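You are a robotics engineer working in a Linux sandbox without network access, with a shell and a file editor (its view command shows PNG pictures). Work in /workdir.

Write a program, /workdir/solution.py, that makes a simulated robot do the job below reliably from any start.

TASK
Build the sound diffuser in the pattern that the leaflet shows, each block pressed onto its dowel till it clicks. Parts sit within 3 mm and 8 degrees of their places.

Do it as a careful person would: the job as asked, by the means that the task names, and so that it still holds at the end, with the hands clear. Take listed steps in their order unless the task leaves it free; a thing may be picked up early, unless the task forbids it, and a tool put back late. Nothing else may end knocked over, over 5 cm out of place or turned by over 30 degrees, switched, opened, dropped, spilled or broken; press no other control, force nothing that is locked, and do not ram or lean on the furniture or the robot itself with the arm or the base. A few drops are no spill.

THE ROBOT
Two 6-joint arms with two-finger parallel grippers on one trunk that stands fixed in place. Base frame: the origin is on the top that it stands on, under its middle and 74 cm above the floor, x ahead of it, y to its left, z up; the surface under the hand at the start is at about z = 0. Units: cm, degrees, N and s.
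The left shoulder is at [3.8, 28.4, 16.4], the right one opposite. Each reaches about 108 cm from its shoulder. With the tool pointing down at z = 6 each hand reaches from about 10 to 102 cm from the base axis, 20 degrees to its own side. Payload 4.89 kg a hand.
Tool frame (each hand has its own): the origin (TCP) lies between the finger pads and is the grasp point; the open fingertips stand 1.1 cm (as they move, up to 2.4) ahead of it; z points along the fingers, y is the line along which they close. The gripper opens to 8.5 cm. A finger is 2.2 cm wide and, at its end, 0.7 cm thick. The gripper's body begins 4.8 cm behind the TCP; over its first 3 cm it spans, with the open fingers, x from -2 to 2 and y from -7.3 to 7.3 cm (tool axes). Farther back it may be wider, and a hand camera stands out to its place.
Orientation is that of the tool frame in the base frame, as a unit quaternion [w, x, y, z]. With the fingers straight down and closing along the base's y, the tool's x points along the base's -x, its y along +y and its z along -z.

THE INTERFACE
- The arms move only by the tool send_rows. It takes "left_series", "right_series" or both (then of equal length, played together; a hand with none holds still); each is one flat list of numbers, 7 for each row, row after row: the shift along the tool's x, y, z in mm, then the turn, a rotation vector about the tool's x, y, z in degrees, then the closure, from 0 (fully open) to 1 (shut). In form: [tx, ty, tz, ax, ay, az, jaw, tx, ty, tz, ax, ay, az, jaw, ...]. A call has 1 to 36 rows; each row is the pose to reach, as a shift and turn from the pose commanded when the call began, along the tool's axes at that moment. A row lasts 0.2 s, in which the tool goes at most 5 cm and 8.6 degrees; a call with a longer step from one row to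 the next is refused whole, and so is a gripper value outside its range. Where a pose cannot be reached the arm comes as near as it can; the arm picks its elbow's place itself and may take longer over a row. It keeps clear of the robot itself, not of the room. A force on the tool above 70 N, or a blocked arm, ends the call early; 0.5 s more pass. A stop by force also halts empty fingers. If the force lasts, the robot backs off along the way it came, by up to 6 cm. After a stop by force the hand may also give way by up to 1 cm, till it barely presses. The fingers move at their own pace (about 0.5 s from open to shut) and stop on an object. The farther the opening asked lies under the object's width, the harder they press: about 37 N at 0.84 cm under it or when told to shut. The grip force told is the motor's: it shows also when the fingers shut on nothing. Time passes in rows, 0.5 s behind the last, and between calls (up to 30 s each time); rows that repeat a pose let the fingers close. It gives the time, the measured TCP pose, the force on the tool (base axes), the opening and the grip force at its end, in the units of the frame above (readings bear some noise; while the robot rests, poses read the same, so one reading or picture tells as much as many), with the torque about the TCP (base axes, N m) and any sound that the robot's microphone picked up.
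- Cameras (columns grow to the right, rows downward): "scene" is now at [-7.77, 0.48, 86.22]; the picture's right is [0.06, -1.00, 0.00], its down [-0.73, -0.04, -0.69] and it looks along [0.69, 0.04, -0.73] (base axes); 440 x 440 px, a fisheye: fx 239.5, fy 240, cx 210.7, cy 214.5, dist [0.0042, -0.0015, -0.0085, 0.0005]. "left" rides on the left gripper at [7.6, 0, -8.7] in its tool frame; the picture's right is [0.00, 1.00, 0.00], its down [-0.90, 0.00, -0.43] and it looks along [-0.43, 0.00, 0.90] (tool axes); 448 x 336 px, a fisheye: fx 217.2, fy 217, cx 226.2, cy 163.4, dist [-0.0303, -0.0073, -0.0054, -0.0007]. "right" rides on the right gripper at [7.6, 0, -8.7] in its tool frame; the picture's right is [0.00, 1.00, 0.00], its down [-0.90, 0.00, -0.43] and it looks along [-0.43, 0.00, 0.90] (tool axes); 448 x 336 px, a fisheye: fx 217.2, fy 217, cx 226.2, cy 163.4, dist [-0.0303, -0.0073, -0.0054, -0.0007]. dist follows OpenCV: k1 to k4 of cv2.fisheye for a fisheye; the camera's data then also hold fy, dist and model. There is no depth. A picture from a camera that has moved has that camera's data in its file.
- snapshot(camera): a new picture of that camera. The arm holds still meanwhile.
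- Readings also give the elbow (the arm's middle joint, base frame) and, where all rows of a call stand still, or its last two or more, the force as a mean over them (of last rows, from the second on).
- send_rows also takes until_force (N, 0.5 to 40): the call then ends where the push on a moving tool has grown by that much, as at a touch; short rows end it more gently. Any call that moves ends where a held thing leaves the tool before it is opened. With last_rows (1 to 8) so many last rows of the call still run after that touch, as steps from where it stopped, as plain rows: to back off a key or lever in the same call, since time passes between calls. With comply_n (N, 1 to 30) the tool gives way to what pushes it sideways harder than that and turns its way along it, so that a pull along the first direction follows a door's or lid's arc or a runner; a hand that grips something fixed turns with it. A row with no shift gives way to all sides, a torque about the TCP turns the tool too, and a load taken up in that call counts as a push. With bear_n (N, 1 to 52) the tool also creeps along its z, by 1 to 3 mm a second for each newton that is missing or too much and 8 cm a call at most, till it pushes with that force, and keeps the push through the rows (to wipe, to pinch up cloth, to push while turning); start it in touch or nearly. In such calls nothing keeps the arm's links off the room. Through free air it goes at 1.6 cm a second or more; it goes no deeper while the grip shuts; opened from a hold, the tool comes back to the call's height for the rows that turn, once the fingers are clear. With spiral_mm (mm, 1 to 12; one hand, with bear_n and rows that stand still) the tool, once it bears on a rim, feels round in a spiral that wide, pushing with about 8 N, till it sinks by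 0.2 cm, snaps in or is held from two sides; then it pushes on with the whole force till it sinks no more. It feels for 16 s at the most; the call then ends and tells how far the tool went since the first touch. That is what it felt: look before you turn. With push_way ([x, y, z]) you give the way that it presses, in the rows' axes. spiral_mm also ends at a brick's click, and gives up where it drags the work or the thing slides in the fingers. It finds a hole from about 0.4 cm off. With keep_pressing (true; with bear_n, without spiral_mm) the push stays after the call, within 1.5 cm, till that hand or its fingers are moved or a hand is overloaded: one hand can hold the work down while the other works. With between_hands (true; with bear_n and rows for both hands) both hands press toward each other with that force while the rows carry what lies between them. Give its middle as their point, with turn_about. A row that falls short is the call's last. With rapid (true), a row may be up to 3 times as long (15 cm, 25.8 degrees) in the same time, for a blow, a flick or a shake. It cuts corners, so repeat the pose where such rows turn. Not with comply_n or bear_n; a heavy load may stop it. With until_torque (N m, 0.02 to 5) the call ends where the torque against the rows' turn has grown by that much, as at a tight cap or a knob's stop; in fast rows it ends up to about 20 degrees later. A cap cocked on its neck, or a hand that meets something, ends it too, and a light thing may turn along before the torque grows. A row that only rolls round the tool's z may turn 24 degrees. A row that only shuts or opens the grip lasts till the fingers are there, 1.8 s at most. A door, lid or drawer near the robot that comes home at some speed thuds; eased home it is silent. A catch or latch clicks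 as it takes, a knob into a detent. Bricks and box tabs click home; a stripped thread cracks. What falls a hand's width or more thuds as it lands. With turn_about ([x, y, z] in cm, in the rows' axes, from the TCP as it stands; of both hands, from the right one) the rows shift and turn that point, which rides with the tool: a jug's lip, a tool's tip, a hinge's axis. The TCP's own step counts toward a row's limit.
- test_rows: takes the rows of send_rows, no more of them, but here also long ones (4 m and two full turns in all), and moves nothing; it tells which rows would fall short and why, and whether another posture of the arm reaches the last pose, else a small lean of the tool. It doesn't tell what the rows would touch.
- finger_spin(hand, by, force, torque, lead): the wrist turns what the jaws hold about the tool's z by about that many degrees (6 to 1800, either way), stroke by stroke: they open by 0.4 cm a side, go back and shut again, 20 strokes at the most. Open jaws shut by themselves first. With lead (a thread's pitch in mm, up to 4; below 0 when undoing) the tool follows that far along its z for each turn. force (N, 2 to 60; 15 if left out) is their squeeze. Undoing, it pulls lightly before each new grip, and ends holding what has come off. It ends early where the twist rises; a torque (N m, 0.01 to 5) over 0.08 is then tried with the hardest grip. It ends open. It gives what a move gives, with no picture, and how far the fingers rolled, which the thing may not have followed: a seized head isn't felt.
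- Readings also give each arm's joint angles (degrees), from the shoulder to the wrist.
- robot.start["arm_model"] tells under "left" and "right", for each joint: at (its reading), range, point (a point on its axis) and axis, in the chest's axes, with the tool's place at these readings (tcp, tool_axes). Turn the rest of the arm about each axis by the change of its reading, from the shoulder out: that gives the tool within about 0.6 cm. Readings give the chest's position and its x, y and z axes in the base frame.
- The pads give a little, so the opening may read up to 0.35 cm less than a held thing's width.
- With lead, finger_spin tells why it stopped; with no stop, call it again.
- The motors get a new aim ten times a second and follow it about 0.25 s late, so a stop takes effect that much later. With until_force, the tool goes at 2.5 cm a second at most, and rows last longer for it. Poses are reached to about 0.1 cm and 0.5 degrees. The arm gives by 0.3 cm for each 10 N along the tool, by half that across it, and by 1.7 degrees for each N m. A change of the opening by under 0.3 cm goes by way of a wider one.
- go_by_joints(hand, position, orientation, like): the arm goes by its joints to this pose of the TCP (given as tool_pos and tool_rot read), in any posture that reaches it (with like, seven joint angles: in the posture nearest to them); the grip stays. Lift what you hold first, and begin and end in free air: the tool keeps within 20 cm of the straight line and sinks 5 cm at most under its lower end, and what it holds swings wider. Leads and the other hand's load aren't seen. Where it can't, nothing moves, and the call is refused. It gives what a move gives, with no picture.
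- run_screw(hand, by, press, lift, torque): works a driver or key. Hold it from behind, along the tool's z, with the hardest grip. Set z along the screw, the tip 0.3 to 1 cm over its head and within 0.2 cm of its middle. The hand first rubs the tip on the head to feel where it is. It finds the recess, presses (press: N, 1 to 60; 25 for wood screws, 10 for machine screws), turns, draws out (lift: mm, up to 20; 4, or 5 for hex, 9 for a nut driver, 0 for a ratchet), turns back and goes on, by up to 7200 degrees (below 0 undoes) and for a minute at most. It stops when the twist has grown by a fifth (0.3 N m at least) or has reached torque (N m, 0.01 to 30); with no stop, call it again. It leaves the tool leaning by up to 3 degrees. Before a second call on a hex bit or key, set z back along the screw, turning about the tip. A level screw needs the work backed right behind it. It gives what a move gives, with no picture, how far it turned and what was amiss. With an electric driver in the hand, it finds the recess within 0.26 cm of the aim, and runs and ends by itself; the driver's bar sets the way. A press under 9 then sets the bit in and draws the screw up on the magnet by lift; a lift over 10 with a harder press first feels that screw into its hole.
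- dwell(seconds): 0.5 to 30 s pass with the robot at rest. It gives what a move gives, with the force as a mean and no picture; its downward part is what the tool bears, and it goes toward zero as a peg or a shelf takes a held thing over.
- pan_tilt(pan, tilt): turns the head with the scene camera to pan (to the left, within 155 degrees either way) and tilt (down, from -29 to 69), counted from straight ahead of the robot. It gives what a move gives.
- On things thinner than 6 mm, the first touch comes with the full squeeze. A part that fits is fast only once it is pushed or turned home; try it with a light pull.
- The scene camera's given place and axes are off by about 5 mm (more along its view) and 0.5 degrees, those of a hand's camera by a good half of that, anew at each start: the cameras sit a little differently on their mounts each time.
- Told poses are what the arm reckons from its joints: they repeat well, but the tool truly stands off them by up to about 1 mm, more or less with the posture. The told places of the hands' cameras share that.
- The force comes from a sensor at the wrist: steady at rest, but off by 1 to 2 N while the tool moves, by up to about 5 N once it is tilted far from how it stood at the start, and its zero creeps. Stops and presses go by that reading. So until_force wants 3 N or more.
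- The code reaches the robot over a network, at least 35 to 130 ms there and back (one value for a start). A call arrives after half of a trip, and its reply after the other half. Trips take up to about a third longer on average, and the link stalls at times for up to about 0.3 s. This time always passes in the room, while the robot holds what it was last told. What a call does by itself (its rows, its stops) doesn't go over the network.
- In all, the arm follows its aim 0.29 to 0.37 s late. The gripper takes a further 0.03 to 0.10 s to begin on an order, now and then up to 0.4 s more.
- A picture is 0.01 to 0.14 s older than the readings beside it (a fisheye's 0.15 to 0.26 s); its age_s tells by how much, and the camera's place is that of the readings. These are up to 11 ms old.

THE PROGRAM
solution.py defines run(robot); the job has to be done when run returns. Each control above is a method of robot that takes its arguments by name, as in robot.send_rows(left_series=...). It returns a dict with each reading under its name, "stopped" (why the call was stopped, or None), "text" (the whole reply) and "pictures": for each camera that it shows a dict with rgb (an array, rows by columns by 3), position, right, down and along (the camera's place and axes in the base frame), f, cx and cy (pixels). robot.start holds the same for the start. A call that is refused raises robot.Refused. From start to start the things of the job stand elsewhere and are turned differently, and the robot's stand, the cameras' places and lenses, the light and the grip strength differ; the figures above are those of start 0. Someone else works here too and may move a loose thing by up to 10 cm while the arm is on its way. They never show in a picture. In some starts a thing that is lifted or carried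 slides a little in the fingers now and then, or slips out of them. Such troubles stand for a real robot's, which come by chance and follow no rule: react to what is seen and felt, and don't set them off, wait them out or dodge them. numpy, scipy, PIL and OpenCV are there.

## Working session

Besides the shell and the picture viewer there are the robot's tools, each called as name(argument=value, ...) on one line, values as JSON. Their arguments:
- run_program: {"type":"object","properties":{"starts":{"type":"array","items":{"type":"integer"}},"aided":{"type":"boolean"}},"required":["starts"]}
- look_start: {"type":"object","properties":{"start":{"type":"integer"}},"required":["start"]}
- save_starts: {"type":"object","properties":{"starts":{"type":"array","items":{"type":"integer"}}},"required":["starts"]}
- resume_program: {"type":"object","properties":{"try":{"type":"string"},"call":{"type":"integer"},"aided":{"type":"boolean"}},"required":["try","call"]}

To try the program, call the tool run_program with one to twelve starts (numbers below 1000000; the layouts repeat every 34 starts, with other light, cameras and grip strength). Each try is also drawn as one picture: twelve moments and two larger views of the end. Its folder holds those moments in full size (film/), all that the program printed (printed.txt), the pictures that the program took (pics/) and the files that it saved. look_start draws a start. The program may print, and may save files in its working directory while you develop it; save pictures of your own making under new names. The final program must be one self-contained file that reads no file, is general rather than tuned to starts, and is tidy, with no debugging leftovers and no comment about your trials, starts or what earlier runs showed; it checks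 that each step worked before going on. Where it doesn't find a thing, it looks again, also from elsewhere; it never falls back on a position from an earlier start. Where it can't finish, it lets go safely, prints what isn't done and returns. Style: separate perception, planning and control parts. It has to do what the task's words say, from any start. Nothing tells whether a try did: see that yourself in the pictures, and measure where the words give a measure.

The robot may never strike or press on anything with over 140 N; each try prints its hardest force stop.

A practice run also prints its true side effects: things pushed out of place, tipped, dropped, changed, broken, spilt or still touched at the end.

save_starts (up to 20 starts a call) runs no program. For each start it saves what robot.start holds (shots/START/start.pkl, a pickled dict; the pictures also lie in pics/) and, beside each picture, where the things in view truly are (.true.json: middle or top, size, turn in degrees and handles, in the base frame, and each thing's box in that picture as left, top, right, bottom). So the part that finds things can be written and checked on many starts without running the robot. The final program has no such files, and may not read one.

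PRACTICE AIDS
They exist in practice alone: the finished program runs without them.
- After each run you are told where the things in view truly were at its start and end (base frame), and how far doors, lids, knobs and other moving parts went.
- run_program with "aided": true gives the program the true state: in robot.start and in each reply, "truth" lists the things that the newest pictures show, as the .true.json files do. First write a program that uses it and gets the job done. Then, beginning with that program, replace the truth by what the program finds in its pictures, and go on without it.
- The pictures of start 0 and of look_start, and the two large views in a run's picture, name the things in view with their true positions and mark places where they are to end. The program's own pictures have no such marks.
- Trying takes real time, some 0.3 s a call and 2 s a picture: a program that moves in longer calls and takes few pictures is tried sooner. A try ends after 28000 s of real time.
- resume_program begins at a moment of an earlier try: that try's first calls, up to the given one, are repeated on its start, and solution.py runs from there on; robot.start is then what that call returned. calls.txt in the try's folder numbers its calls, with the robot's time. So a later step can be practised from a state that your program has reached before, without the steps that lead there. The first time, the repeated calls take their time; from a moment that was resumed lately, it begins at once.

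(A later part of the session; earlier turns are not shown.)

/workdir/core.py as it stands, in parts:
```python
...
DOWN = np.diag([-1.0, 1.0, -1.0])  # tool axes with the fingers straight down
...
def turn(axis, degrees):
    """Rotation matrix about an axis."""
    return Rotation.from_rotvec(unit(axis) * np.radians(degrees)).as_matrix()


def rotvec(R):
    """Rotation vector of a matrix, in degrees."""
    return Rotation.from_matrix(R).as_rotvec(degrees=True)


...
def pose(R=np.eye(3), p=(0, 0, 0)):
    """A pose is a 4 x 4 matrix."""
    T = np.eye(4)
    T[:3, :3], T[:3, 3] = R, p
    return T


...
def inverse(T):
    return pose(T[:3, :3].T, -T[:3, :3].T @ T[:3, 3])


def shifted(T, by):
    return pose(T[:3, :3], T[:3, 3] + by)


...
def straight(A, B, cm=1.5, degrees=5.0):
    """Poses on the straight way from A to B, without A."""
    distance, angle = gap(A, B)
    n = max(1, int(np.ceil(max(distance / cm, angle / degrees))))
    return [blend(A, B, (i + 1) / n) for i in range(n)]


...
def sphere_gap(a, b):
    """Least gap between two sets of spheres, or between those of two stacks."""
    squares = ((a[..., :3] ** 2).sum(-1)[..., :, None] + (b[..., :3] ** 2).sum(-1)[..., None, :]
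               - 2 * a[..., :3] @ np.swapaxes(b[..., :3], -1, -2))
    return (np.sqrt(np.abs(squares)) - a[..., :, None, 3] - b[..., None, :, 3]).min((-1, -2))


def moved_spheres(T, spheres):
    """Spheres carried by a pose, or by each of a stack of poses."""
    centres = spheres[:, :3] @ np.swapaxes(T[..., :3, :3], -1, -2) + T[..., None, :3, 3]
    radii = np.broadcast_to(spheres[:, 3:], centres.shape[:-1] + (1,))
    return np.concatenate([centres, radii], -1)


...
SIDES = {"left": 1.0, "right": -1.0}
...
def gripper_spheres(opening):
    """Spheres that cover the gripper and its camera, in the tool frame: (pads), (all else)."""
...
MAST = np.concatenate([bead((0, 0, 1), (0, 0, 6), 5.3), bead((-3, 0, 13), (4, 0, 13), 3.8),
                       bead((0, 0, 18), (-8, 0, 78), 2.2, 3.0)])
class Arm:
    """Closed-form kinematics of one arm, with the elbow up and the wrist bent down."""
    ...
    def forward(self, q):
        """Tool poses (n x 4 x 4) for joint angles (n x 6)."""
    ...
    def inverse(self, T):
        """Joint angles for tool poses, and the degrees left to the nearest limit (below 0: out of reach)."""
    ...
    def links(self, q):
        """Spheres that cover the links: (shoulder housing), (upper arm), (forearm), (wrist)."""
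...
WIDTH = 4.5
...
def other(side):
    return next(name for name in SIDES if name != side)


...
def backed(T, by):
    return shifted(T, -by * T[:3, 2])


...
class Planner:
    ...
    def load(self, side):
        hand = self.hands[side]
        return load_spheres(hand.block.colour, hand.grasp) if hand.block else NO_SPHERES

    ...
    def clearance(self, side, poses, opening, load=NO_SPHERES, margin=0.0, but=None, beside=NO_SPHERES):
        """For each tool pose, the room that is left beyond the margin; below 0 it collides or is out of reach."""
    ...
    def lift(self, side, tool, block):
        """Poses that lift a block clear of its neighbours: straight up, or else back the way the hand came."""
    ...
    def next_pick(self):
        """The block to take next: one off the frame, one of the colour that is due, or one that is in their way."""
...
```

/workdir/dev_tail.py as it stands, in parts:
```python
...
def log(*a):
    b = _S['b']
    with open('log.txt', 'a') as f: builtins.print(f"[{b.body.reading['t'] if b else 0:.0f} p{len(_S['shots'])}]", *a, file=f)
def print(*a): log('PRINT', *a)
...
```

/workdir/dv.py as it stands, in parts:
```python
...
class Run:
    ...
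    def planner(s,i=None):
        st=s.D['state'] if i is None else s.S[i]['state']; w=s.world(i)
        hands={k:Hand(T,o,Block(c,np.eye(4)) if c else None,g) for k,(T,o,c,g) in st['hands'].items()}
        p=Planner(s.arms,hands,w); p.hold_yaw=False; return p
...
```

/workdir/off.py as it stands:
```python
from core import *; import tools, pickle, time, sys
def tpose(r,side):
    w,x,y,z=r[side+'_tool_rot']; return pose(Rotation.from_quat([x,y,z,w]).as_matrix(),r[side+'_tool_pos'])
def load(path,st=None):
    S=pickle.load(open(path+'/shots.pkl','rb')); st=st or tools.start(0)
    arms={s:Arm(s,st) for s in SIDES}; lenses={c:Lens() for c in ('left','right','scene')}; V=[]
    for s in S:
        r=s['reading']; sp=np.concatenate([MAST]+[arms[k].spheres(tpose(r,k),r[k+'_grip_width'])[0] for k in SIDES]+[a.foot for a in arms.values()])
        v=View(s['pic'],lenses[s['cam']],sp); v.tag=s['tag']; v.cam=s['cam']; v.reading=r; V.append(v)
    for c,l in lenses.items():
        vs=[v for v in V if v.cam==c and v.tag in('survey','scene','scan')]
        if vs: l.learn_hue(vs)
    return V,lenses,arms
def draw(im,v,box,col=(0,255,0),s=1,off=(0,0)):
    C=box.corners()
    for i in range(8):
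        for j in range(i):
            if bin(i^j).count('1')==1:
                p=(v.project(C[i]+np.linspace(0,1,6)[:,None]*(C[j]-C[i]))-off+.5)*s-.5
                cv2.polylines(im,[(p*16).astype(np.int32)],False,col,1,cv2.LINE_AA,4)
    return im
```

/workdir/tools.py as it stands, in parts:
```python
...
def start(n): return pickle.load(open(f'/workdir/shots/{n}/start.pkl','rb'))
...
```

```bash
cd /workdir; cat > lg <<'EOF'
#!/bin/bash
sed 's/array//g; s/np.float64//g; s/  */ /g; s/\[ /[/g; s/ \]/]/g' runs/$1/log.txt
EOF
chmod +x lg; for s in 1 3 5 0; do echo == $s; ./lg 010_start$s | grep -E "PRINT|CRASH|END|LOSE|FINDFRAME|NO SEAT|Error|File" | cut -c1-200; done; ./lg 010_start1 | tail -42 | cut -c1-200
```

```text
== 1
[176 p34] PRINT Trying again: the left hand didn't arrive: None
[178 p34] PRINT Trying again: the left hand didn't arrive: None
[202 p35] PRINT Trying again: the left hand didn't arrive: None
[216 p36] PRINT Trying again: the left hand didn't arrive: None
[256 p39] PRINT Trying again: the block didn't click home
[380 p47] PRINT Trying again: the right hand didn't arrive: None
[380 p47] NO SEATING [-0.66 0. 1.5] [-0. -32. 0.]
[380 p47] PRINT Stopping: there is no room to put a block down
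[380 p47] PRINT While clearing the hands: there is no room to put a block down
[380 p47] PRINT While clearing the hands: there is no room to put a block down
[380 p47] PRINT While clearing the hands: there is no room to put a block down
[380 p47] PRINT While clearing the hands: there is no room to put a block down
[380 p47] PRINT While clearing the hands: there is no room to put a block down
[380 p47] PRINT While clearing the hands: there is no room to put a block down
[380 p47] PRINT Not done: the dowels at (row, column) [(0, 0), (0, 1), (0, 3), (1, 0), (1, 2), (2, 1), (2, 2), (2, 3)] have no block.
[380 p47] END placed 4 calls 144 real 288 cpu 34
== 3
[151 p33] PRINT Trying again: the block didn't click home
[252 p42] NO SEATING [0.77 0.02 1.59] [-0.13 32.01 0.12]
[451 p58] PRINT Trying again: the block didn't click home
[496 p62] NO SEATING [-1.23 -0.1 -0.] [0.08 -90.23 0.12]
[525 p65] NO SEATING [-1. -0.03 2.52] [0.11 -44.92 -0.04]
[573 p69] PRINT Trying again: the block didn't click home
[584 p70] PRINT Trying again: the block didn't click home
[703 p80] NO SEATING [-1.26 -0.06 -3.3] [0.18 -105.43 -0.]
[729 p83] NO SEATING [-1.24 -0.06 -3.25] [0.2 -105.56 0.13]
[754 p86] NO SEATING [-1.18 -0.02 -3.33] [0.07 -105.21 0.09]
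[768 p87] PRINT Stopping: no black block can be found or reached
[771 p87] PRINT Not done: the dowels at (row, column) [(2, 3)] have no block.
[771 p87] END placed 11 calls 308 real 584 cpu 31
== 5
[177 p36] PRINT Trying again: the block didn't click home
[224 p40] PRINT Trying again: the block didn't click home
[281 p44] PRINT Trying again: the block didn't click home
[330 p48] PRINT Trying again: the block didn't click home
[548 p64] PRINT Trying again: the block didn't click home
[689 p74] PRINT Trying again: the block didn't click home
[714 p75] PRINT All twelve blocks have clicked home.
[714 p75] END placed 12 calls 263 real 534 cpu 28
== 0
[246 p40] LOSE orange[44.94 12.94 2.75] t0 s1.00
[246 p40] PRINT Trying again: a orange block isn't where it was
[336 p49] PRINT Trying again: the block didn't click home
[396 p53] PRINT Trying again: the block didn't click home
[521 p63] NO SEATING [-1.25 -0.03 -0.01] [-0.26 -89.5 0.16]
[587 p68] PRINT Trying again: the left hand didn't arrive: stopped in row 7 (left hand): the held thing left the tool; the commanded pose is now the measured one
[587 p68] PRINT A blue block has slipped out of the left hand.
[644 p78] NO SEATING [-1.27 -0.03 0.08] [-0.29 -89.28 0.15]
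[669 p81] NO SEATING [-1.31 -0.05 -0.] [-0.24 -89.65 0.2]
[694 p84] NO SEATING [-1.31 -0.05 0.07] [-0.09 -89.4 0.31]
[707 p85] PRINT Stopping: no blue block can be found or reached
[711 p85] PRINT Not done: the dowels at (row, column) [(0, 1), (1, 0), (1, 2), (2, 3)] have no block.
[711 p85] END placed 8 calls 278 real 520 cpu 30
[266 p40] send r {'until_force': 12} p [23.24, -10.53, 6.25] F [0.0, 3.4, 0.8] w 4.53 stopped in row 11 (right hand): the force on the tool change None
[270 p40] send r {'bear_n': 12, 'spiral_mm': 4, 'push_way': [0.2590114897682538, 0.0040296723140103435, 0.9658658343212433]} p [23.09, -10.48, 5.25] F [1.0, 0.4, 0.6] w 4.53 stopped in row 5 (right ha
[275 p40] PLACED (1, 1) cream 2
[275 p40] pick ('left', 'cream[32.52 26.89 2.6] t0 s0.89', 7.4, 'tilt', 15, 'pitch', 15) 0.3s
[287 p41] hole cream 1 0.023 t 0
[287 p41] tracked cream[32.59 26.85 2.6] t0 s0.89 True 8
[287 p41] pick ('left', 'cream[32.59 26.85 2.6] t0 s0.89', 7.4, 'tilt', 15, 'pitch', 15) 0.3s
[298 p42] held cream 0.97 64 [-0.07 0.02 -0.16] [-0.05 -0.08 0.07]
[305 p43] held cream 0.91 64 [-0.02 0.03 0.01] [-0. -0.35 0.05]
[305 p43] frame (([-0.16, -0.07]), 0.05) 0.97
[314 p43] send l {'until_force': 12} p [22.03, -17.17, 5.34] F [0.3, -0.2, 1.8] w 4.5 stopped in row 17 (left hand): the force on the tool changed snap
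[320 p43] PLACED (2, 0) cream 3
[320 p43] pick ('right', 'orange[29.47 -27.01 3.85] t0 s0.92', 7.4, 'tilt', 0, 'pitch', 0) 0.4s
[330 p44] hole orange 1 0.051 t 0
[330 p44] tracked orange[29.52 -26.99 3.85] t0 s0.92 True 8
[330 p44] pick ('right', 'orange[29.52 -26.99 3.85] t0 s0.92', 7.4, 'tilt', 0, 'pitch', 0) 0.4s
[341 p45] held orange 0.95 73 [0.07 -0.01 -0.2] [-0.08 -0.55 0.09]
[344 p46] held orange 0.93 74 [0.03 -0.03 0.01] [0.17 -0.09 -0.06]
[344 p46] frame (([0.06, -0.05]), -0.03) 0.88
[353 p46] send r {'until_force': 12} p [29.92, -4.05, 6.99] F [0.5, 0.1, 0.6] w 4.5 stopped in row 17 (right hand): the force on the tool change snap
[359 p46] PLACED (1, 3) orange 4
[359 p46] pick ('right', 'orange[17.21 -47.34 3.85] t0 s0.66', 7.4, 'tilt', 32, 'pitch', 32) 0.5s
[369 p47] tracked orange[17.1 -47.26 3.85] t0 s0.66 False 8
[369 p47] pick ('right', 'orange[17.1 -47.26 3.85] t0 s0.66', 7.4, 'tilt', 32, 'pitch', 32) 0.6s
[380 p47] PRINT Trying again: the right hand didn't arrive: None
[380 p47] NO SEATING [-0.66 0. 1.5] [-0. -32. 0.]
[380 p47] set_down None 1.7s
[380 p47] PRINT Stopping: there is no room to put a block down
[380 p47] set_down None 1.7s
[380 p47] PRINT While clearing the hands: there is no room to put a block down
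[380 p47] set_down None 1.7s
[380 p47] PRINT While clearing the hands: there is no room to put a block down
[380 p47] set_down None 1.6s
[380 p47] PRINT While clearing the hands: there is no room to put a block down
[380 p47] set_down None 1.6s
[380 p47] PRINT While clearing the hands: there is no room to put a block down
[380 p47] set_down None 1.6s
[380 p47] PRINT While clearing the hands: there is no room to put a block down
[380 p47] set_down None 1.6s
[380 p47] PRINT While clearing the hands: there is no room to put a block down
[380 p47] PRINT Not done: the dowels at (row, column) [(0, 0), (0, 1), (0, 3), (1, 0), (1, 2), (2, 1), (2, 2), (2, 3)] have no block.
[380 p47] END placed 4 calls 144 real 288 cpu 34
```

```bash
cd /workdir && ./lg 010_start1 | sed -n 1,62p | cut -c1-220
```

```text
[17 p8] shoulders ['blue[11.87 -30.38 1.73] t90 s0.82', 'blue[26.77 19.88 5.18] t4 s0.49', 'black[19.75 14.22 6.39] t0 s0.58'] [((-126.0), (126.0)), ((-126.0), (126.0))]
[86 p27] look_at [24.54 -8.51 2.] 25 3 of 3
[115 p30] look_at [24.54 -8.51 2.] 25 3 of 3
[115 p30] add None {}
[115 p30] survey ((-68.5), (48.5)) [24.65 -8.64] 40.9 aoabecubabecubaoecubaoab [([-0.05, -0.06, 0.06]), ([0.03, 0.09, 0.38]), ([0., 0., 0.])] 
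 orange[29.47 -27.01 3.85] t0 s0.92
 orange[45.44 2.57 2.25] t90 s0.90
 orange[17.21 -47.34 3.85] t0 s0.66
 blue[40.03 27.17 5.1] t0 s1.01
 blue[26.52 19.67 5.1] t0 s0.97
 blue[12.22 -30.45 2.25] t90 s0.96
 black[19.48 13.98 6.35] t0 s0.94
 black[44.73 -39.75 6.35] t0 s0.93
 black[42.59 -27.27 6.35] t0 s0.88
 cream[37.89 -35.26 2.6] t0 s0.92
 cream[26.76 38.32 2.] t18 s0.90
 cream[32.52 26.89 2.6] t0 s0.89
[115 p30] pick ('right', 'cream[37.89 -35.26 2.6] t0 s0.92', 7.4, 'tilt', 0, 'pitch', 0) 0.4s
[132 p31] hole cream 1 -0.008 t 0
[132 p31] tracked cream[37.94 -35.29 2.6] t0 s0.92 True 8
[132 p31] pick ('right', 'cream[37.94 -35.29 2.6] t0 s0.92', 7.4, 'tilt', 0, 'pitch', 0) 0.4s
[143 p32] held cream 0.91 64 [0.06 -0.04 -0.21] [-0.07 0.2 0.16]
[150 p33] held cream 0.93 63 [-0.14 0.05 -0.] [-0.01 -0.28 -0.11]
[150 p33] frame (([0.03, 0.]), -0.02) 0.89
[158 p33] send r {'until_force': 12} p [23.33, -3.4, 5.38] F [1.0, 0.0, 0.8] w 4.5 stopped in row 17 (right hand): the force on the tool change snap
[163 p33] PLACED (0, 2) cream 1
[163 p33] pick ('left', 'cream[26.76 38.32 2.] t18 s0.90', 7.4, 'tilt', 18, 'pitch', 0) 0.3s
[175 p34] hole cream 1 0.007 t 18
[175 p34] tracked cream[26.8 38.31 1.97] t18 s0.90 True 8
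[175 p34] pick ('left', 'cream[26.8 38.31 1.97] t18 s0.90', 7.4, 'tilt', 18, 'pitch', 0) 0.3s
[176 p34] PRINT Trying again: the left hand didn't arrive: None
[176 p34] pick ('left', 'cream[26.8 38.31 1.97] t18 s0.90', 7.4, 'tilt', 18, 'pitch', 0) 0.3s
[178 p34] PRINT Trying again: the left hand didn't arrive: None
[178 p34] pick ('left', 'cream[26.8 38.31 1.97] t18 s0.90', 7.4, 'tilt', 18, 'pitch', 0) 0.4s
[189 p35] hole cream 1 0.012 t 18
[189 p35] tracked cream[26.8 38.3 1.99] t18 s0.90 True 9
[189 p35] pick ('left', 'cream[26.8 38.3 1.99] t18 s0.90', 7.4, 'tilt', 18, 'pitch', 0) 0.3s
[202 p35] PRINT Trying again: the left hand didn't arrive: None
[202 p35] pick ('left', 'cream[26.8 38.3 1.99] t18 s0.90', 7.4, 'tilt', 18, 'pitch', 0) 0.3s
[204 p36] hole cream 1 0.018 t 18
[204 p36] tracked cream[26.81 38.29 1.98] t18 s0.90 True 10
[204 p36] pick ('left', 'cream[26.81 38.29 1.98] t18 s0.90', 6.4, 'tilt', 18, 'pitch', 0) 0.3s
[216 p36] PRINT Trying again: the left hand didn't arrive: None
[216 p36] pick ('right', 'cream[26.81 38.29 1.98] t18 s0.90', 7.4, 'tilt', 3, 'pitch', 15) 0.4s
[230 p37] hole cream 1 0.008 t 19
[230 p37] tracked cream[26.86 38.32 2.1] t19 s0.90 True 11
[230 p37] pick ('right', 'cream[26.86 38.32 2.1] t19 s0.90', 7.4, 'tilt', 4, 'pitch', 15) 0.3s
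[241 p38] held cream 0.95 57 [0.27 -0.03 -0.15] [-0.16 -0.1 0.19]
[246 p39] held cream 0.78 54 [0.02 -0.05 -0.07] [0.04 -0.23 0.02]
[246 p39] frame (([0.09, 0.02]), 0.17) 0.97
[254 p39] send r {'until_force': 12} p [23.24, -10.54, 6.26] F [-0.4, 3.4, 0.4] w 4.53 stopped in row 11 (right hand): the force on the tool change None
[256 p39] PRINT Trying again: the block didn't click home
[258 p40] held cream 0.74 54 [-0.03 0. -0.03] [0.05 -0.14 -0.08]
[258 p40] frame (([-0.02, -0.02]), -0.09) 0.98
[266 p40] send r {'until_force': 12} p [23.24, -10.53, 6.25] F [0.0, 3.4, 0.8] w 4.53 stopped in row 11 (right hand): the force on the tool change None
[270 p40] send r {'bear_n': 12, 'spiral_mm': 4, 'push_way': [0.2590114897682538, 0.0040296723140103435, 0.9658658343212433]} p [23.09, -10.48, 5.25] F [1.0, 0.4, 0.6] w 4.53 stopped in row 5 (right hand): it sank and bea
[275 p40] PLACED (1, 1) cream 2
[275 p40] pick ('left', 'cream[32.52 26.89 2.6] t0 s0.89', 7.4, 'tilt', 15, 'pitch', 15) 0.3s
[287 p41] hole cream 1 0.023 t 0
[287 p41] tracked cream[32.59 26.85 2.6] t0 s0.89 True 8
[287 p41] pick ('left', 'cream[32.59 26.85 2.6] t0 s0.89', 7.4, 'tilt', 15, 'pitch', 15) 0.3s
[298 p42] held cream 0.97 64 [-0.07 0.02 -0.16] [-0.05 -0.08 0.07]
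```

```bash
cd /workdir && ./lg 010_start5 | grep -E "held|frame|send|PLACED|PRINT" | sed 's/stopped in row//; s/the force on the tool chan.* / /; s/until_force/uf/; s/, .push_way.*}/}/' | cut -c1-170 | head -90
```

```text
[164 p35] held cream 0.93 64 [0.05 0.05 0.02] [-0.06 0.28 0.02]
[168 p36] held cream 0.82 64 [-0. 0.03 0.01] [0.01 0.21 -0.09]
[168 p36] frame (([-0.05, -0.03]), 0.14) 0.82
[175 p36] send r {'uf': 12} p [41.38, -6.47, 6.1] F [-0.2, -1.2, -0.8] w 4.47  10 (right hand):  None
[177 p36] PRINT Trying again: the block didn't click home
[178 p37] held cream 0.78 65 [-0.02 0.01 -0.01] [0. 0.16 -0.03]
[178 p37] frame (([-0.03, -0.03]), -0.03) 0.85
[187 p37] send r {'uf': 12} p [41.29, -6.53, 5.22] F [0.9, 0.1, 1.1] w 4.47  17 (right hand):  snap
[193 p37] PLACED (0, 2) cream 1
[208 p39] held cream 0.81 64 [0.02 0.08 -0.01] [0. -0.17 -0.13]
[214 p40] held cream 0.94 66 [0.14 -0.05 -0.07] [0.09 -0.47 0.02]
[214 p40] frame (([0.08, -0.07]), -0.12) 0.93
[222 p40] send r {'uf': 12} p [36.35, -2.21, 6.24] F [0.6, 0.8, 0.9] w 4.47  11 (right hand):  None
[224 p40] PRINT Trying again: the block didn't click home
[226 p41] held cream 0.94 65 [0. -0.02 0.03] [0.05 -0.36 0.]
[226 p41] frame (([-0.01, 0.01]), 0.1) 0.98
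[234 p41] send r {'uf': 12} p [36.28, -2.2, 6.25] F [0.1, 2.2, 1.1] w 4.47  10 (right hand):  None
[238 p41] send r {'bear_n': 12, 'spiral_mm': 4} p [36.23, -2.19, 5.24] F [1.3, 0.2, 0.9] w 4.47  5 (right hand): it sank and bears again, or i snap
[244 p41] PLACED (1, 1) cream 2
[264 p43] held cream 0.72 64 [-0.04 0.12 0.01] [-0.05 -0.07 -0.16]
[271 p44] held cream 0.81 65 [-0.06 0.05 0.01] [0.05 0.34 -0.15]
[271 p44] frame (([0.38, -0.]), -0.04) 0.8
[279 p44] send l {'uf': 12} p [31.12, 2.03, 6.21] F [-0.5, 0.0, 0.7] w 4.53  10 (left hand):  None
[281 p44] PRINT Trying again: the block didn't click home
[282 p45] held cream 0.8 64 [-0.05 -0. -0.04] [0.04 0.34 -0.06]
[282 p45] frame (([-0.02, 0.04]), 0.06) 0.83
[290 p45] send l {'uf': 12} p [31.1, 2.01, 6.21] F [-0.7, 0.6, 0.7] w 4.53  11 (left hand):  None
[294 p45] send l {'bear_n': 12, 'spiral_mm': 4} p [31.07, 2.06, 5.19] F [0.7, -0.6, 0.4] w 4.47  5 (left hand): it sank and bears again, or is snap
[300 p45] PLACED (2, 0) cream 3
[316 p47] held orange 0.97 74 [-0.07 0.18 -0.08] [0.05 -0.2 -0.45]
[320 p48] held orange 0.96 76 [-0.11 0. 0.03] [0.05 -0.08 0.06]
[320 p48] frame (([0.02, -0.02]), 0.03) 0.96
[328 p48] send l {'uf': 12} p [31.69, -7.39, 7.83] F [-0.2, 0.3, 0.6] w 4.47  11 (left hand):  None
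[330 p48] PRINT Trying again: the block didn't click home
[332 p49] held orange 0.97 76 [-0.01 -0. 0.05] [-0.17 -0.07 0.18]
[332 p49] frame (([-0.03, 0.01]), -0.01) 0.94
[340 p49] send l {'uf': 12} p [31.7, -7.36, 7.82] F [-0.2, 0.6, -0.1] w 4.47  11 (left hand):  None
[342 p49] send l {'bear_n': 12, 'spiral_mm': 4} p [31.68, -7.3, 6.87] F [0.1, -0.3, 0.6] w 4.47  5 (left hand): it sank and bears again, or is snap
[348 p49] PLACED (2, 2) orange 4
[365 p51] held orange 0.98 70 [0.01 0.12 -0.1] [0.13 -0.46 -0.2]
[372 p52] held orange 0.94 71 [0.15 0.03 0.1] [-0.03 0.35 -0.01]
[372 p52] frame (([-0.05, 0.2]), 0.03) 0.95
[383 p52] send l {'uf': 12} p [36.96, -11.69, 6.91] F [0.0, -0.7, 0.7] w 4.47  17 (left hand):  snap
[389 p52] PLACED (1, 3) orange 5
[410 p54] held orange 0.99 73 [-0. 0.05 0.01] [-0.03 -0.09 -0.05]
[413 p55] held orange 0.98 72 [0.1 0.03 -0.03] [-0.06 0.09 0.02]
[413 p55] frame (([-0.22, -0.25]), -0.05) 0.98
[424 p55] send r {'uf': 12} p [40.56, 2.81, 6.94] F [1.3, -0.4, 0.8] w 4.47  18 (right hand):  snap
[430 p55] PLACED (0, 0) orange 6
[450 p57] held blue 1.0 88 [0.03 0.03 -0.13] [0. -0.14 -0.11]
[454 p58] held blue 0.99 87 [-0.08 0.03 0.03] [0.19 0.1 0.02]
[454 p58] frame (([0.08, -0.05]), -0.04) 0.95
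[465 p58] send l {'uf': 12} p [31.48, -2.53, 9.43] F [0.9, 0.0, 0.4] w 4.47  18 (left hand):  snap
[470 p58] PLACED (2, 1) blue 7
[485 p60] held blue 0.97 85 [-0.01 0.11 -0.22] [0.19 0.07 -0.23]
[492 p61] held blue 0.93 88 [0.16 -0.02 -0.01] [0.06 0.2 -0.07]
[492 p61] frame (([-0.12, 0.16]), 0.36) 0.94
[504 p61] send l {'uf': 12} p [41.65, -11.27, 9.55] F [0.2, -0.1, 0.9] w 4.47  18 (left hand):  snap
[510 p61] PLACED (0, 3) blue 8
[530 p63] held blue 0.98 92 [-0.05 0.08 -0.13] [-0.13 0.51 -0.09]
[534 p64] held blue 0.94 93 [-0.02 -0.01 0.02] [0.07 0.12 0.08]
[534 p64] frame (([0.01, -0.22]), 0.06) 0.97
[545 p64] send r {'uf': 12} p [36.56, -6.86, 11.18] F [0.1, -0.3, -0.9] w 4.47  11 (right hand):  None
[548 p64] PRINT Trying again: the block didn't click home
[549 p65] held blue 0.96 92 [0.02 -0. -0.02] [0.02 -0.03 -0.04]
[549 p65] frame (([-0.01, 0.01]), -0.13) 0.94
[562 p65] send r {'uf': 12} p [36.55, -6.91, 10.27] F [1.4, 0.2, 1.8] w 4.47  18 (right hand):  snap
[567 p65] PLACED (1, 2) blue 9
[582 p67] held black 1.0 103 [-0.05 0.03 -0.1] [0.07 0.29 -0.33]
[586 p68] held black 0.94 102 [0.1 0.02 0.] [-0.07 0.19 -0.19]
[586 p68] frame (([0.01, -0.06]), -0.17) 0.96
[599 p68] send r {'uf': 12} p [40.77, -1.87, 11.97] F [1.5, -0.8, 1.0] w 4.53  18 (right hand):  snap
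[604 p68] PLACED (0, 1) black 10
[623 p70] held black 0.96 104 [-0.01 0.03 -0.22] [-0.15 0.1 -0.23]
[628 p71] held black 0.95 103 [-0.15 -0. -0.04] [-0. 0.07 -0.01]
[628 p71] frame (([0.1 , -0.01]), 0.05) 0.97
[642 p71] send l {'uf': 12} p [35.72, 2.67, 11.98] F [-0.3, 0.1, -0.6] w 4.47  17 (left hand):  snap
[647 p71] PLACED (1, 0) black 11
[667 p73] held black 0.99 104 [0.01 0.06 -0.2] [0.19 0.35 0.02]
[673 p74] held black 0.94 104 [-0.11 -0.03 0.01] [0.12 0.34 0.09]
[673 p74] frame (([-0.17, 0.07]), 0.11) 0.93
[685 p74] send r {'uf': 12} p [32.2, -11.92, 12.97] F [0.2, -0.4, -0.7] w 4.53  11 (right hand):  None
[689 p74] PRINT Trying again: the block didn't click home
[690 p75] held black 0.95 104 [0.03 -0.04 0.01] [-0.31 -0.28 0.09]
[690 p75] frame (([0.02, -0.04]), -0.06) 0.91
[704 p75] send r {'uf': 12} p [32.1, -11.99, 12.0] F [0.0, -4.6, 1.1] w 4.47  17 (right hand):  snap
[710 p75] PLACED (2, 3) black 12
[714 p75] PRINT All twelve blocks have clicked home.
```

```bash
cd /workdir && cat > t5.py <<'EOF'
from dv import *
R=Run('010_start1')
p=R.planner(); h=p.hands['right']; print(h.T, p.arms['right'].inverse(h.T), p.clearance('right',h.T,WIDTH))
p=R.planner(46); m=p.next_pick(); print(m.side,m.goal, p.arms['right'].inverse([m.goal,m.ready])); 
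L=p.lift('right',m.goal,m.block); print(p.arms['right'].inverse(L), p.clearance('right',L,WIDTH,but=m.block))
print(R.S[46]['reading']['right_joint angles'])
p=R.planner(33); m=p.next_pick(); print(m.side,m.goal, p.arms['left'].inverse([m.goal,m.ready])); print(R.S[33]['reading']['left_joint angles'],p.hands['left'].T, tpose(R.S[33]['reading'],'left'))
print(R.S[34]['reading']['left_joint angles'],R.S[35]['reading']['left_joint angles'])
print(p.arms['left'].limits)
EOF
python3 t5.py; grep -n "" runs/010_start1/calls.txt | sed -n '88,112p'
```

```text
[[  0.75  -0.46  -0.47  17.66]
 [ -0.39  -0.89   0.25 -47.54]
 [ -0.53  -0.    -0.85  11.67]
 [  0.     0.     0.     1.  ]] (array([[-57.93, -32.78, 145.57,  84.51, 105.46, 153.54]]), array([18.43])) [1.47]
right [[  0.76  -0.45  -0.47  17.8 ]
 [ -0.38  -0.89   0.24 -47.64]
 [ -0.53  -0.    -0.85   5.35]
 [  0.     0.     0.     1.  ]] (array([[-57.21, -23.68, 152.77, 100.81, 105.64, 153.38],
       [-53.03, -23.18, 141.81,  89.39, 103.63, 157.16]]), array([11.23, 17.84]))
(array([[-57.21, -25.45, 151.68,  97.96, 105.64, 153.38],
       [-57.21, -27.04, 150.56,  95.24, 105.64, 153.38],
       [-57.21, -28.48, 149.41,  92.66, 105.64, 153.38],
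       [-57.21, -29.77, 148.24,  90.19, 105.64, 153.38],
       [-57.21, -30.92, 147.03,  87.83, 105.64, 153.38],
       [-57.21, -31.95, 145.81,  85.58, 105.64, 153.38],
       [-57.21, -32.87, 144.56,  83.42, 105.64, 153.38],
       [-57.21, -33.68, 143.29,  81.34, 105.64, 153.38],
       [-57.21, -34.38, 142.  ,  79.34, 105.64, 153.38],
       [-57.21, -35.  , 140.7 ,  77.42, 105.64, 153.38],
       [-57.21, -35.54, 139.38,  75.56, 105.64, 153.38]]), array([12.32, 13.44, 14.59, 15.76, 16.97, 18.19, 19.44, 20.71, 21.62, 21.62, 21.62])) [2.9  2.91 2.71 2.42 2.05 1.77 1.58 1.49 1.41 1.11 0.9 ]
[-52.8, -23.1, 0.0, 141.5, 89.0, 103.8, 157.6]
left [[ 0.05  1.   -0.02 26.8 ]
 [ 0.95 -0.06 -0.31 38.89]
 [-0.31 -0.   -0.95  3.7 ]
 [ 0.    0.    0.    1.  ]] (array([[ -49.84,  -36.77,  159.48,  107.7 ,   79.3 , -144.61],
       [ -56.83,  -43.82,  141.55,   81.56,   81.18, -151.44]]), array([ 4.52, 22.45]))
[-56.3, -43.6, 0.0, 141.0, 81.6, 81.1, -150.6] [[ 0.05  1.   -0.02 27.28]
 [ 0.95 -0.06 -0.31 43.06]
 [-0.31 -0.01 -0.95 16.4 ]
 [ 0.    0.    0.    1.  ]] [[ 0.05  1.   -0.02 27.28]
 [ 0.95 -0.06 -0.31 43.06]
 [-0.31 -0.01 -0.95 16.4 ]
 [ 0.    0.    0.    1.  ]]
[-58.3, -43.2, 0.0, 135.9, 76.5, 81.6, 116.1] [-57.9, -42.7, 0.0, 135.6, 76.5, 81.8, 117.1]
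[[-170.  170.]
 [ -95.  112.]
 [   2.  164.]
 [ -66.  273.]
 [-170.  170.]
 [-175.  175.]]
88:88 163.3 s send_rows
89:89 167.5 s send_rows
90:90 169.8 s send_rows
91:91 173.3 s send_rows
92:92 174.9 s send_rows
93:93 175.0 s snapshot
94:94 176.3 s send_rows
95:95 177.6 s send_rows
96:96 181.9 s send_rows
97:97 185.5 s send_rows
98:98 189.2 s send_rows
99:99 189.3 s snapshot
100:100 191.1 s send_rows
101:101 192.2 s send_rows
102:102 196.6 s send_rows
103:103 198.1 s send_rows
104:104 199.4 s send_rows
105:105 202.0 s send_rows
106:106 203.9 s send_rows
107:107 203.9 s snapshot
108:108 205.7 s send_rows
109:109 206.9 s send_rows
110:110 211.0 s send_rows
111:111 212.4 s send_rows
112:112 213.7 s send_rows
```

View /workdir/runs/010_start1/film.png

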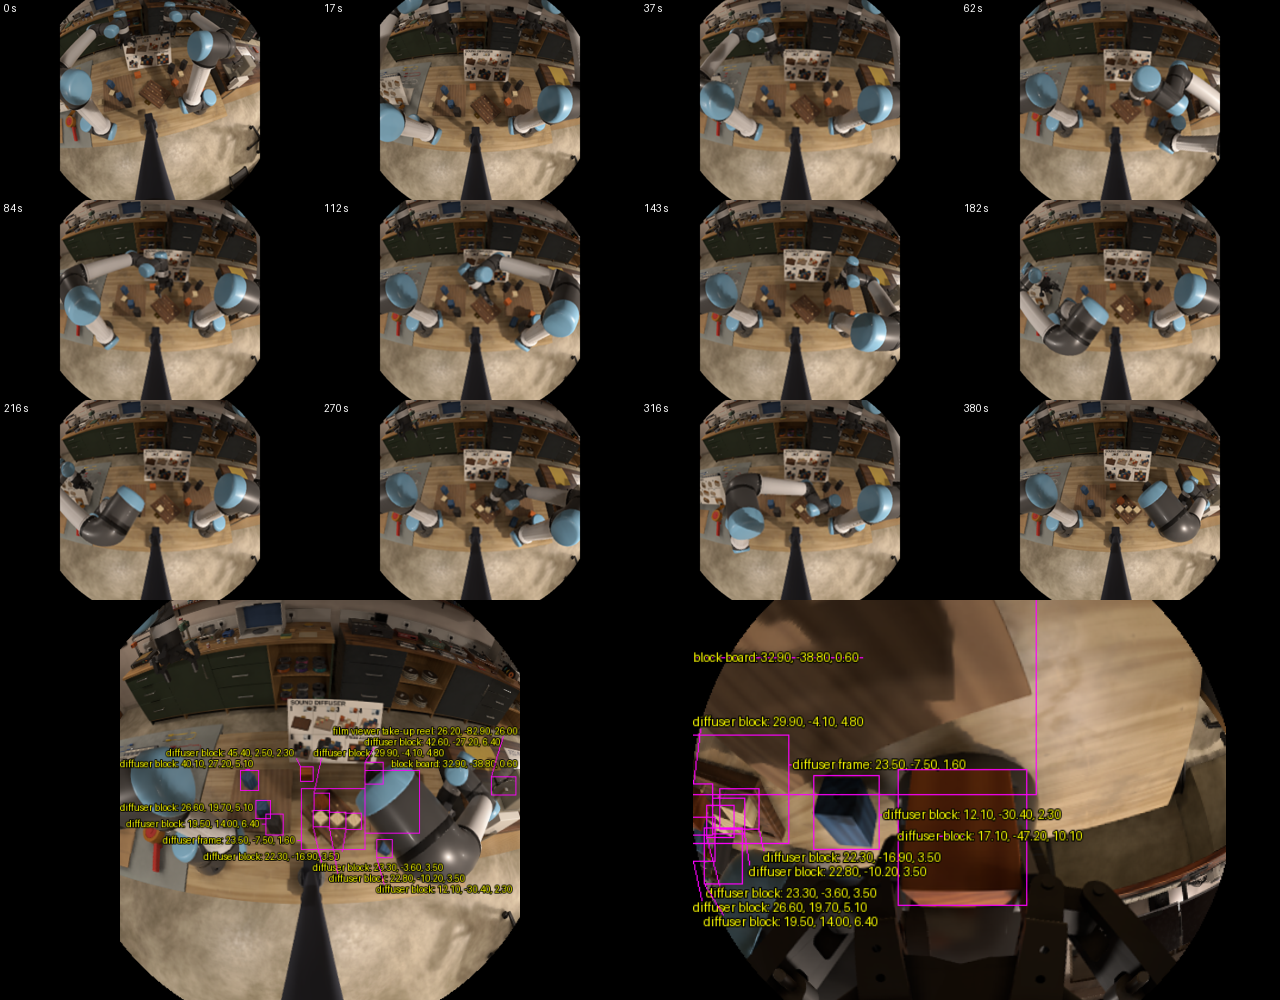

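```bash
cd /workdir && cp core.py solution.py && cat >> solution.py <<'EOF'

import pickle
np.set_printoptions(precision=2, suppress=True, linewidth=200)
def run(robot):
    st = pickle.load(open('/workdir/shots/0/start.pkl','rb'))
    arms = {s: Arm(s, st) for s in SIDES}
    r = robot.dwell(seconds=0.5)
    def meas(side):
        w,x,y,z=r[side+'_tool_rot']; return pose(Rotation.from_quat([x,y,z,w]).as_matrix(),r[side+'_tool_pos'])
    def test(side, poses):
        rows=[]
        for T in poses:
            s=inverse(meas(side))@T; rows+=[*(10*s[:3,3]),*rotvec(s[:3,:3]),0.0]
        o=robot.test_rows(**{side+'_series':[float(v) for v in rows]}); return o
    T=meas('left'); print(T[:3,3])
    G=pose(T[:3,:3],(26.8,38.89,3.7))
    o=test('left', straight(T,G,1.0)); print({k:v for k,v in o.items() if k!='pictures'})
    o=test('left', [shifted(T,k*Z) for k in range(1,10)]); print(o['text'])
    R=np.array([[0.76,-0.45,-0.47],[-0.38,-0.89,0.24],[-0.53,0,-0.85]]); R=Rotation.from_matrix(R).as_matrix()
    G=pose(R,(17.8,-47.64,5.35)); arm=arms['right']
    q0=arm.inverse(meas('right'))[0][0]; q1=arm.inverse(backed(G,10))[0][0]
    P=list(arm.forward(q0+np.linspace(0,1,12)[1:,None]*(q1-q0)))+straight(backed(G,10),G,3)+[shifted(G,k*Z) for k in range(1,12)]
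    o=test('right',P); print(len(P), o['text'])
EOF
```

```text
(no output)
```

resume_program(try="010_start1", call=93)

```text
start 1: the program ran to its end; ended at 176 s after 4 calls; force stops 0; side effects: none; picture: runs/011_start1/film.png
truly, at the start (base frame, cm): diffuser frame middle [23.7, -7.4, 1.6], turned 41.0 degrees; diffuser block middle [32.6, 26.9, 2.6], turned 60.0 degrees; diffuser block middle [37.8, -35.2, 2.6], turned 1.0 degrees; diffuser block middle [26.9, 38.3, 2.1], turned -3.0 degrees; diffuser block middle [40.1, 27.2, 5.1], turned 56.0 degrees; diffuser block middle [26.6, 19.7, 5.1], turned -175.0 degrees; diffuser block middle [29.5, -27.0, 3.9], turned 31.0 degrees; diffuser block middle [45.4, 2.5, 2.3], turned 3.0 degrees; diffuser block middle [42.6, -27.2, 6.4], turned 131.0 degrees; diffuser block middle [19.5, 14.0, 6.4], turned -95.0 degrees; diffuser block middle [44.6, -39.7, 6.4], turned 125.0 degrees; diffuser leaflet middle [62.5, -10.6, 13.3], turned -91.0 degrees; block board middle [33.5, 22.5, 0.6], turned -90.0 degrees; block board middle [32.9, -38.8, 0.6], turned -92.0 degrees
truly, at the end (base frame, cm): diffuser frame middle [23.7, -7.4, 1.6], turned 41.0 degrees; diffuser block middle [32.6, 26.9, 2.6], turned 60.0 degrees; diffuser block middle [23.4, -3.5, 3.5], turned 131.0 degrees; diffuser block middle [26.9, 38.3, 2.1], turned -3.0 degrees; diffuser block middle [17.1, -47.3, 3.9], turned 153.0 degrees; diffuser block middle [40.1, 27.2, 5.1], turned 56.0 degrees; diffuser block middle [12.1, -30.4, 2.3], turned 59.0 degrees; diffuser block middle [26.6, 19.7, 5.1], turned -175.0 degrees; diffuser block middle [29.5, -27.0, 3.9], turned 31.0 degrees; diffuser block middle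 [45.4, 2.5, 2.3], turned 3.0 degrees; diffuser block middle [42.6, -27.2, 6.4], turned 131.0 degrees; diffuser block middle [19.5, 14.0, 6.4], turned -95.0 degrees; diffuser block middle [44.6, -39.7, 6.4], turned 125.0 degrees; block board middle [33.5, 22.5, 0.6], turned -90.0 degrees; red tape gun middle [10.9, 72.4, 2.9], turned 10.0 degrees; patch lead middle [55.0, 70.8, 0.3]
truly, parts that move: film viewer take-up reel turns from 0 (shut) to 360 (open) degrees: 0 at the start, 0 to 0 on the way, 0 at the end
[27.26 43.04 16.41]
{'stopped': None, 'text': "left hand would fall short: row 1, 2, 3, 4, 5, 6, 7, 8, 9, 10, 11, 12, 13, 14 (row 1: the arm would meet the robot's body; short by 1.0 cm and 0.0 degrees; no clear posture reaches the last pose from here; it does with the tool turned by [1.0, 14.0, -5.0] degrees about the base axes)", 'left hand would fall short': "row 1, 2, 3, 4, 5, 6, 7, 8, 9, 10, 11, 12, 13, 14 (row 1: the arm would meet the robot's body; short by 1.0 cm and 0.0 degrees; no clear posture reaches the last pose from here; it does with the tool turned by [1.0, 14.0, -5.0] degrees about the base axes)"}
every row is in reach
26 right hand would fall short: row 11, 12, 13, 14, 15, 16, 17, 18, 19, 20, 21, 22, 23, 24, 25, 26 (row 11: the arm would meet the robot's body; short by 2.4 cm and 162.0 degrees; no clear posture reaches the last pose from here; it does with the tool turned by [-11.0, 6.0, 8.0] degrees about the base axes)
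```

```bash
cd /workdir && sed -n 8,20p runs/010_start0/calls.txt; cp core.py solution.py && cat >> solution.py <<'EOF'

import pickle, time
np.set_printoptions(precision=2, suppress=True, linewidth=200)
def run(robot):
    st = pickle.load(open('/workdir/shots/0/start.pkl','rb'))
    arms = {s: Arm(s, st) for s in SIDES}
    r = robot.dwell(seconds=0.5)
    def meas(side):
        w,x,y,z=r[side+'_tool_rot']; return pose(Rotation.from_quat([x,y,z,w]).as_matrix(),r[side+'_tool_pos'])
    def test(side, poses):
        rows=[]
        for T in poses:
            s=inverse(meas(side))@T; rows+=[*(10*s[:3,3]),*rotvec(s[:3,:3]),0.0]
        return robot.test_rows(**{side+'_series':[float(v) for v in rows]})['text']
    rng=np.random.default_rng(0); out=[]; t0=time.time()
    print(r['left_joint angles'], r['right_joint angles'])
    while time.time()-t0<420:
        side=rng.choice(list(SIDES)); arm=arms[side]; kind=rng.choice(['own','own','own','mast','other'])
        c={'own':arm.base,'mast':np.zeros(3),'other':arms[other(side)].base}[kind]
        az=rng.uniform(-100,100) if kind=='own' else rng.uniform(-80,80); rad=rng.uniform(7,28) if kind=='own' else rng.uniform(7,18)
        p=c*(1,1,0)+rad*turn(Z,az)@X+rng.uniform(3,20)*Z
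        R=turn(turn(Z,rng.uniform(0,360))@X,rng.uniform(0,62))@turn(Z,rng.uniform(0,360))@DOWN
        G=pose(R,p); q1,sp=arm.inverse(G)
        if sp[0]<1 or abs(q1[0,0])>120: continue
        q1=q1[0]; q0=arm.inverse(meas(side))[0][0]
        qm=q1.copy(); qm[1]=max(q1[1],0); qm[2]=min(q1[2],100); qm[3]=q1[3]+(qm[1]+qm[2]-q1[1]-q1[2])
        Q=np.concatenate([q0+np.linspace(0,1,9)[1:,None]*(qm-q0), qm+(1-np.linspace(1,0,29)[1:,None]**1.6)*(q1-qm)])
        P=arm.forward(Q)
        try: txt=test(side,P)
        except robot.Refused as e: txt='REFUSED '+str(e)
        out.append((side,kind,Q,txt))
    pickle.dump((out,{s:meas(s) for s in SIDES}),open('bound.pkl','wb')); print(len(out))
EOF
```

```text
8 11.1 s send_rows
9 11.2 s snapshot
10 12.9 s send_rows
11 12.9 s snapshot
12 14.9 s send_rows
13 16.1 s pan_tilt
14 16.1 s snapshot
15 20.9 s send_rows
16 21.0 s snapshot
17 23.4 s send_rows
18 23.4 s snapshot
19 25.4 s send_rows
20 25.4 s snapshot
```

resume_program(try="010_start0", call=14)

```text
start 0: the program ran to its end; ended at 75 s after 1327 calls; force stops 0; side effects: none; picture: runs/012_start0/film.png
truly, at the start (base frame, cm): diffuser frame middle [22.1, 1.7, 1.6], turned 27.0 degrees; diffuser block middle [37.5, 46.4, 2.6], turned -179.0 degrees; diffuser block middle [15.8, -17.1, 2.0], turned -178.0 degrees; diffuser block middle [23.8, 31.3, 2.6], turned -21.0 degrees; diffuser block middle [52.0, -34.1, 3.3], turned -149.0 degrees; diffuser block middle [27.6, 42.1, 5.1], turned 37.0 degrees; diffuser block middle [27.8, -34.9, 5.1], turned -77.0 degrees; diffuser block middle [54.6, 32.9, 2.3], turned -35.0 degrees; diffuser block middle [40.5, -42.1, 3.9], turned 12.0 degrees; diffuser block middle [44.9, 13.0,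 2.8], turned -154.0 degrees; diffuser block middle [22.5, -16.2, 6.4], turned 105.0 degrees; diffuser block middle [36.3, 29.9, 6.4], turned -14.0 degrees; diffuser block middle [57.0, -25.5, 2.3], turned -85.0 degrees; diffuser leaflet middle [62.4, 4.4, 13.3], turned -87.0 degrees; block board middle [33.5, 32.5, 0.6], turned -90.0 degrees; block board middle [33.5, -28.5, 0.6], turned -90.0 degrees
truly, at the end (base frame, cm): diffuser frame middle [22.1, 1.7, 1.6], turned 27.0 degrees; diffuser block middle [37.5, 46.4, 2.6], turned -179.0 degrees; diffuser block middle [15.8, -17.1, 2.0], turned -178.0 degrees; diffuser block middle [23.8, 31.3, 2.6], turned -21.0 degrees; diffuser block middle [52.0, -34.1, 3.3], turned -149.0 degrees; diffuser block middle [27.6, 42.1, 5.1], turned 37.0 degrees; diffuser block middle [27.8, -34.9, 5.1], turned -77.0 degrees; diffuser block middle [54.6, 32.9, 2.3], turned -35.0 degrees; diffuser block middle [40.5, -42.1, 3.9], turned 12.0 degrees; diffuser block middle [44.9, 13.0, 2.8], turned -154.0 degrees; diffuser block middle [22.5, -16.2, 6.4], turned 105.0 degrees; diffuser block middle [36.3, 29.9, 6.4], turned -14.0 degrees; diffuser block middle [57.0, -25.5, 2.3], turned -85.0 degrees
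[9.2, -5.1, 0.0, 60.1, 55.1, 89.9, -0.2] [-4.7, -5.0, 0.0, 60.0, 55.0, 90.1, 0.0]
1326
```

```bash
cd /workdir && cat > t6.py <<'EOF'
from dv import *
import re, collections
out,M=pickle.load(open('runs/012_start0/bound.pkl','rb')); st=tools.start(0); arms={k:Arm(k,st) for k in SIDES}
C=collections.Counter(); pos=[]; neg=[]
for side,kind,Q,txt in out:
    m=re.search(r'\(row (\d+): ([^;]*);',txt)
    if not m: C[kind,txt[:30]]+=1; neg+=[(side,kind,q,0) for q in Q[8::3]]+[(side,kind,Q[-1],1)]; continue
    k=int(m.group(1)); C[kind,m.group(2)]+=1
    neg+=[(side,kind,q,0) for q in Q[8:k-1:3]]
    if 'body' in m.group(2) and k>9: pos.append((side,kind,Q[k-1],Q[k-2])); neg.append((side,kind,Q[k-2],1))
print(C)
def gaps(side,q):
    arm=arms[side]; housing,upper,fore,wrist=arm.links(q); T=arm.forward(q); pads,rest=gripper_spheres(8.5)
    hand=moved_spheres(T,np.concatenate([pads,rest]))
    mov=dict(hand=hand,wrist=wrist,fore=fore); fix=dict(foot=arm.foot,housing=housing,upper=upper[:,:6],mast=MAST,ofoot=arms[other(side)].foot)
    g={a+'-'+b:sphere_gap(A,B) for a,A in mov.items() for b,B in fix.items()}; g['hand-fore']=sphere_gap(hand,fore); g['upper-mast']=sphere_gap(upper,MAST);g['upper-foot']=sphere_gap(upper,arm.foot)
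    return g
def table(L):
    G={}
    for side in SIDES:
        q=np.array([l[2] for l in L if l[0]==side])
        for i in range(0,len(q),500):
            for k,v in gaps(side,q[i:i+500]).items(): G.setdefault(k,[]).append(v)
    return {k:np.concatenate(v) for k,v in G.items()}
P,N=table(pos),table(neg)
pickle.dump((pos,neg,P,N),open('v/bound2.pkl','wb'))
print(len(pos),len(neg))
for k in P: print(k,'neg pct',np.percentile(N[k],[0,0.1,0.5,2]),'pos pct',np.percentile(P[k],[0,10,50,90]))
EOF
python3 t6.py
```

```text
Counter({(np.str_('own'), 'every row is in reach'): 297, (np.str_('own'), "the arm would meet the robot's body"): 274, (np.str_('other'), 'the arm would meet the other arm'): 223, (np.str_('mast'), 'every row is in reach'): 200, (np.str_('own'), 'joint 6 at its end (1 is at the shoulder)'): 105, (np.str_('mast'), 'the arm would meet the other arm'): 80, (np.str_('mast'), 'joint 6 at its end (1 is at the shoulder)'): 53, (np.str_('mast'), "the arm would meet the robot's body"): 48, (np.str_('other'), 'every row is in reach'): 19, (np.str_('other'), 'joint 6 at its end (1 is at the shoulder)'): 16, (np.str_('other'), "the arm would meet the robot's body"): 9, (np.str_('other'), 'joint 3 at its end (1 is at the shoulder)'): 2})
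296 7875
hand-foot neg pct [1.07 1.65 2.55 3.83] pos pct [ 0.41  1.9   6.52 21.98]
hand-housing neg pct [0.5  0.94 1.38 2.28] pos pct [-0.3   0.6   1.81 18.91]
hand-upper neg pct [2.39 3.36 5.19 7.22] pos pct [ 1.09  4.86  8.63 21.5 ]
hand-mast neg pct [-4.72 -3.63 -3.14 -1.77] pos pct [-3.37  1.69 29.68 47.3 ]
hand-ofoot neg pct [2.46 2.46 3.89 6.72] pos pct [17.67 37.46 65.12 84.9 ]
wrist-foot neg pct [3.32 3.48 4.3  6.71] pos pct [ 2.5   5.81 14.17 18.27]
wrist-housing neg pct [2.5  3.73 4.43 6.86] pos pct [ 2.09  6.41 11.89 16.56]
wrist-upper neg pct [2.79 3.06 3.75 6.03] pos pct [ 2.08  5.86 13.56 16.6 ]
wrist-mast neg pct [-5.42 -5.02 -4.25 -1.76] pos pct [-6.04  4.83 28.47 49.29]
wrist-ofoot neg pct [ 6.25  6.25 11.11 15.19] pos pct [17.7  40.02 65.68 86.54]
fore-foot neg pct [3.67 3.84 4.66 7.05] pos pct [ 2.85  6.18 14.9  21.07]
fore-housing neg pct [5.19 5.63 6.35 8.68] pos pct [ 4.65  8.14 16.83 23.01]
fore-upper neg pct [5.12 5.19 5.31 5.71] pos pct [5.04 5.61 7.15 8.68]
fore-mast neg pct [1.48 4.58 7.29 9.63] pos pct [ 0.32  9.14 25.99 35.89]
fore-ofoot neg pct [21.07 21.07 27.75 32.22] pos pct [27.88 46.98 68.6  76.83]
hand-fore neg pct [1.42 1.42 2.75 4.25] pos pct [ 2.74  6.3   9.62 11.72]
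upper-mast neg pct [-4.84 -2.16 -0.49  3.9 ] pos pct [-5.2   2.95 19.12 30.06]
upper-foot neg pct [3.85 3.85 3.85 3.85] pos pct [3.85 3.87 4.1  4.37]
```

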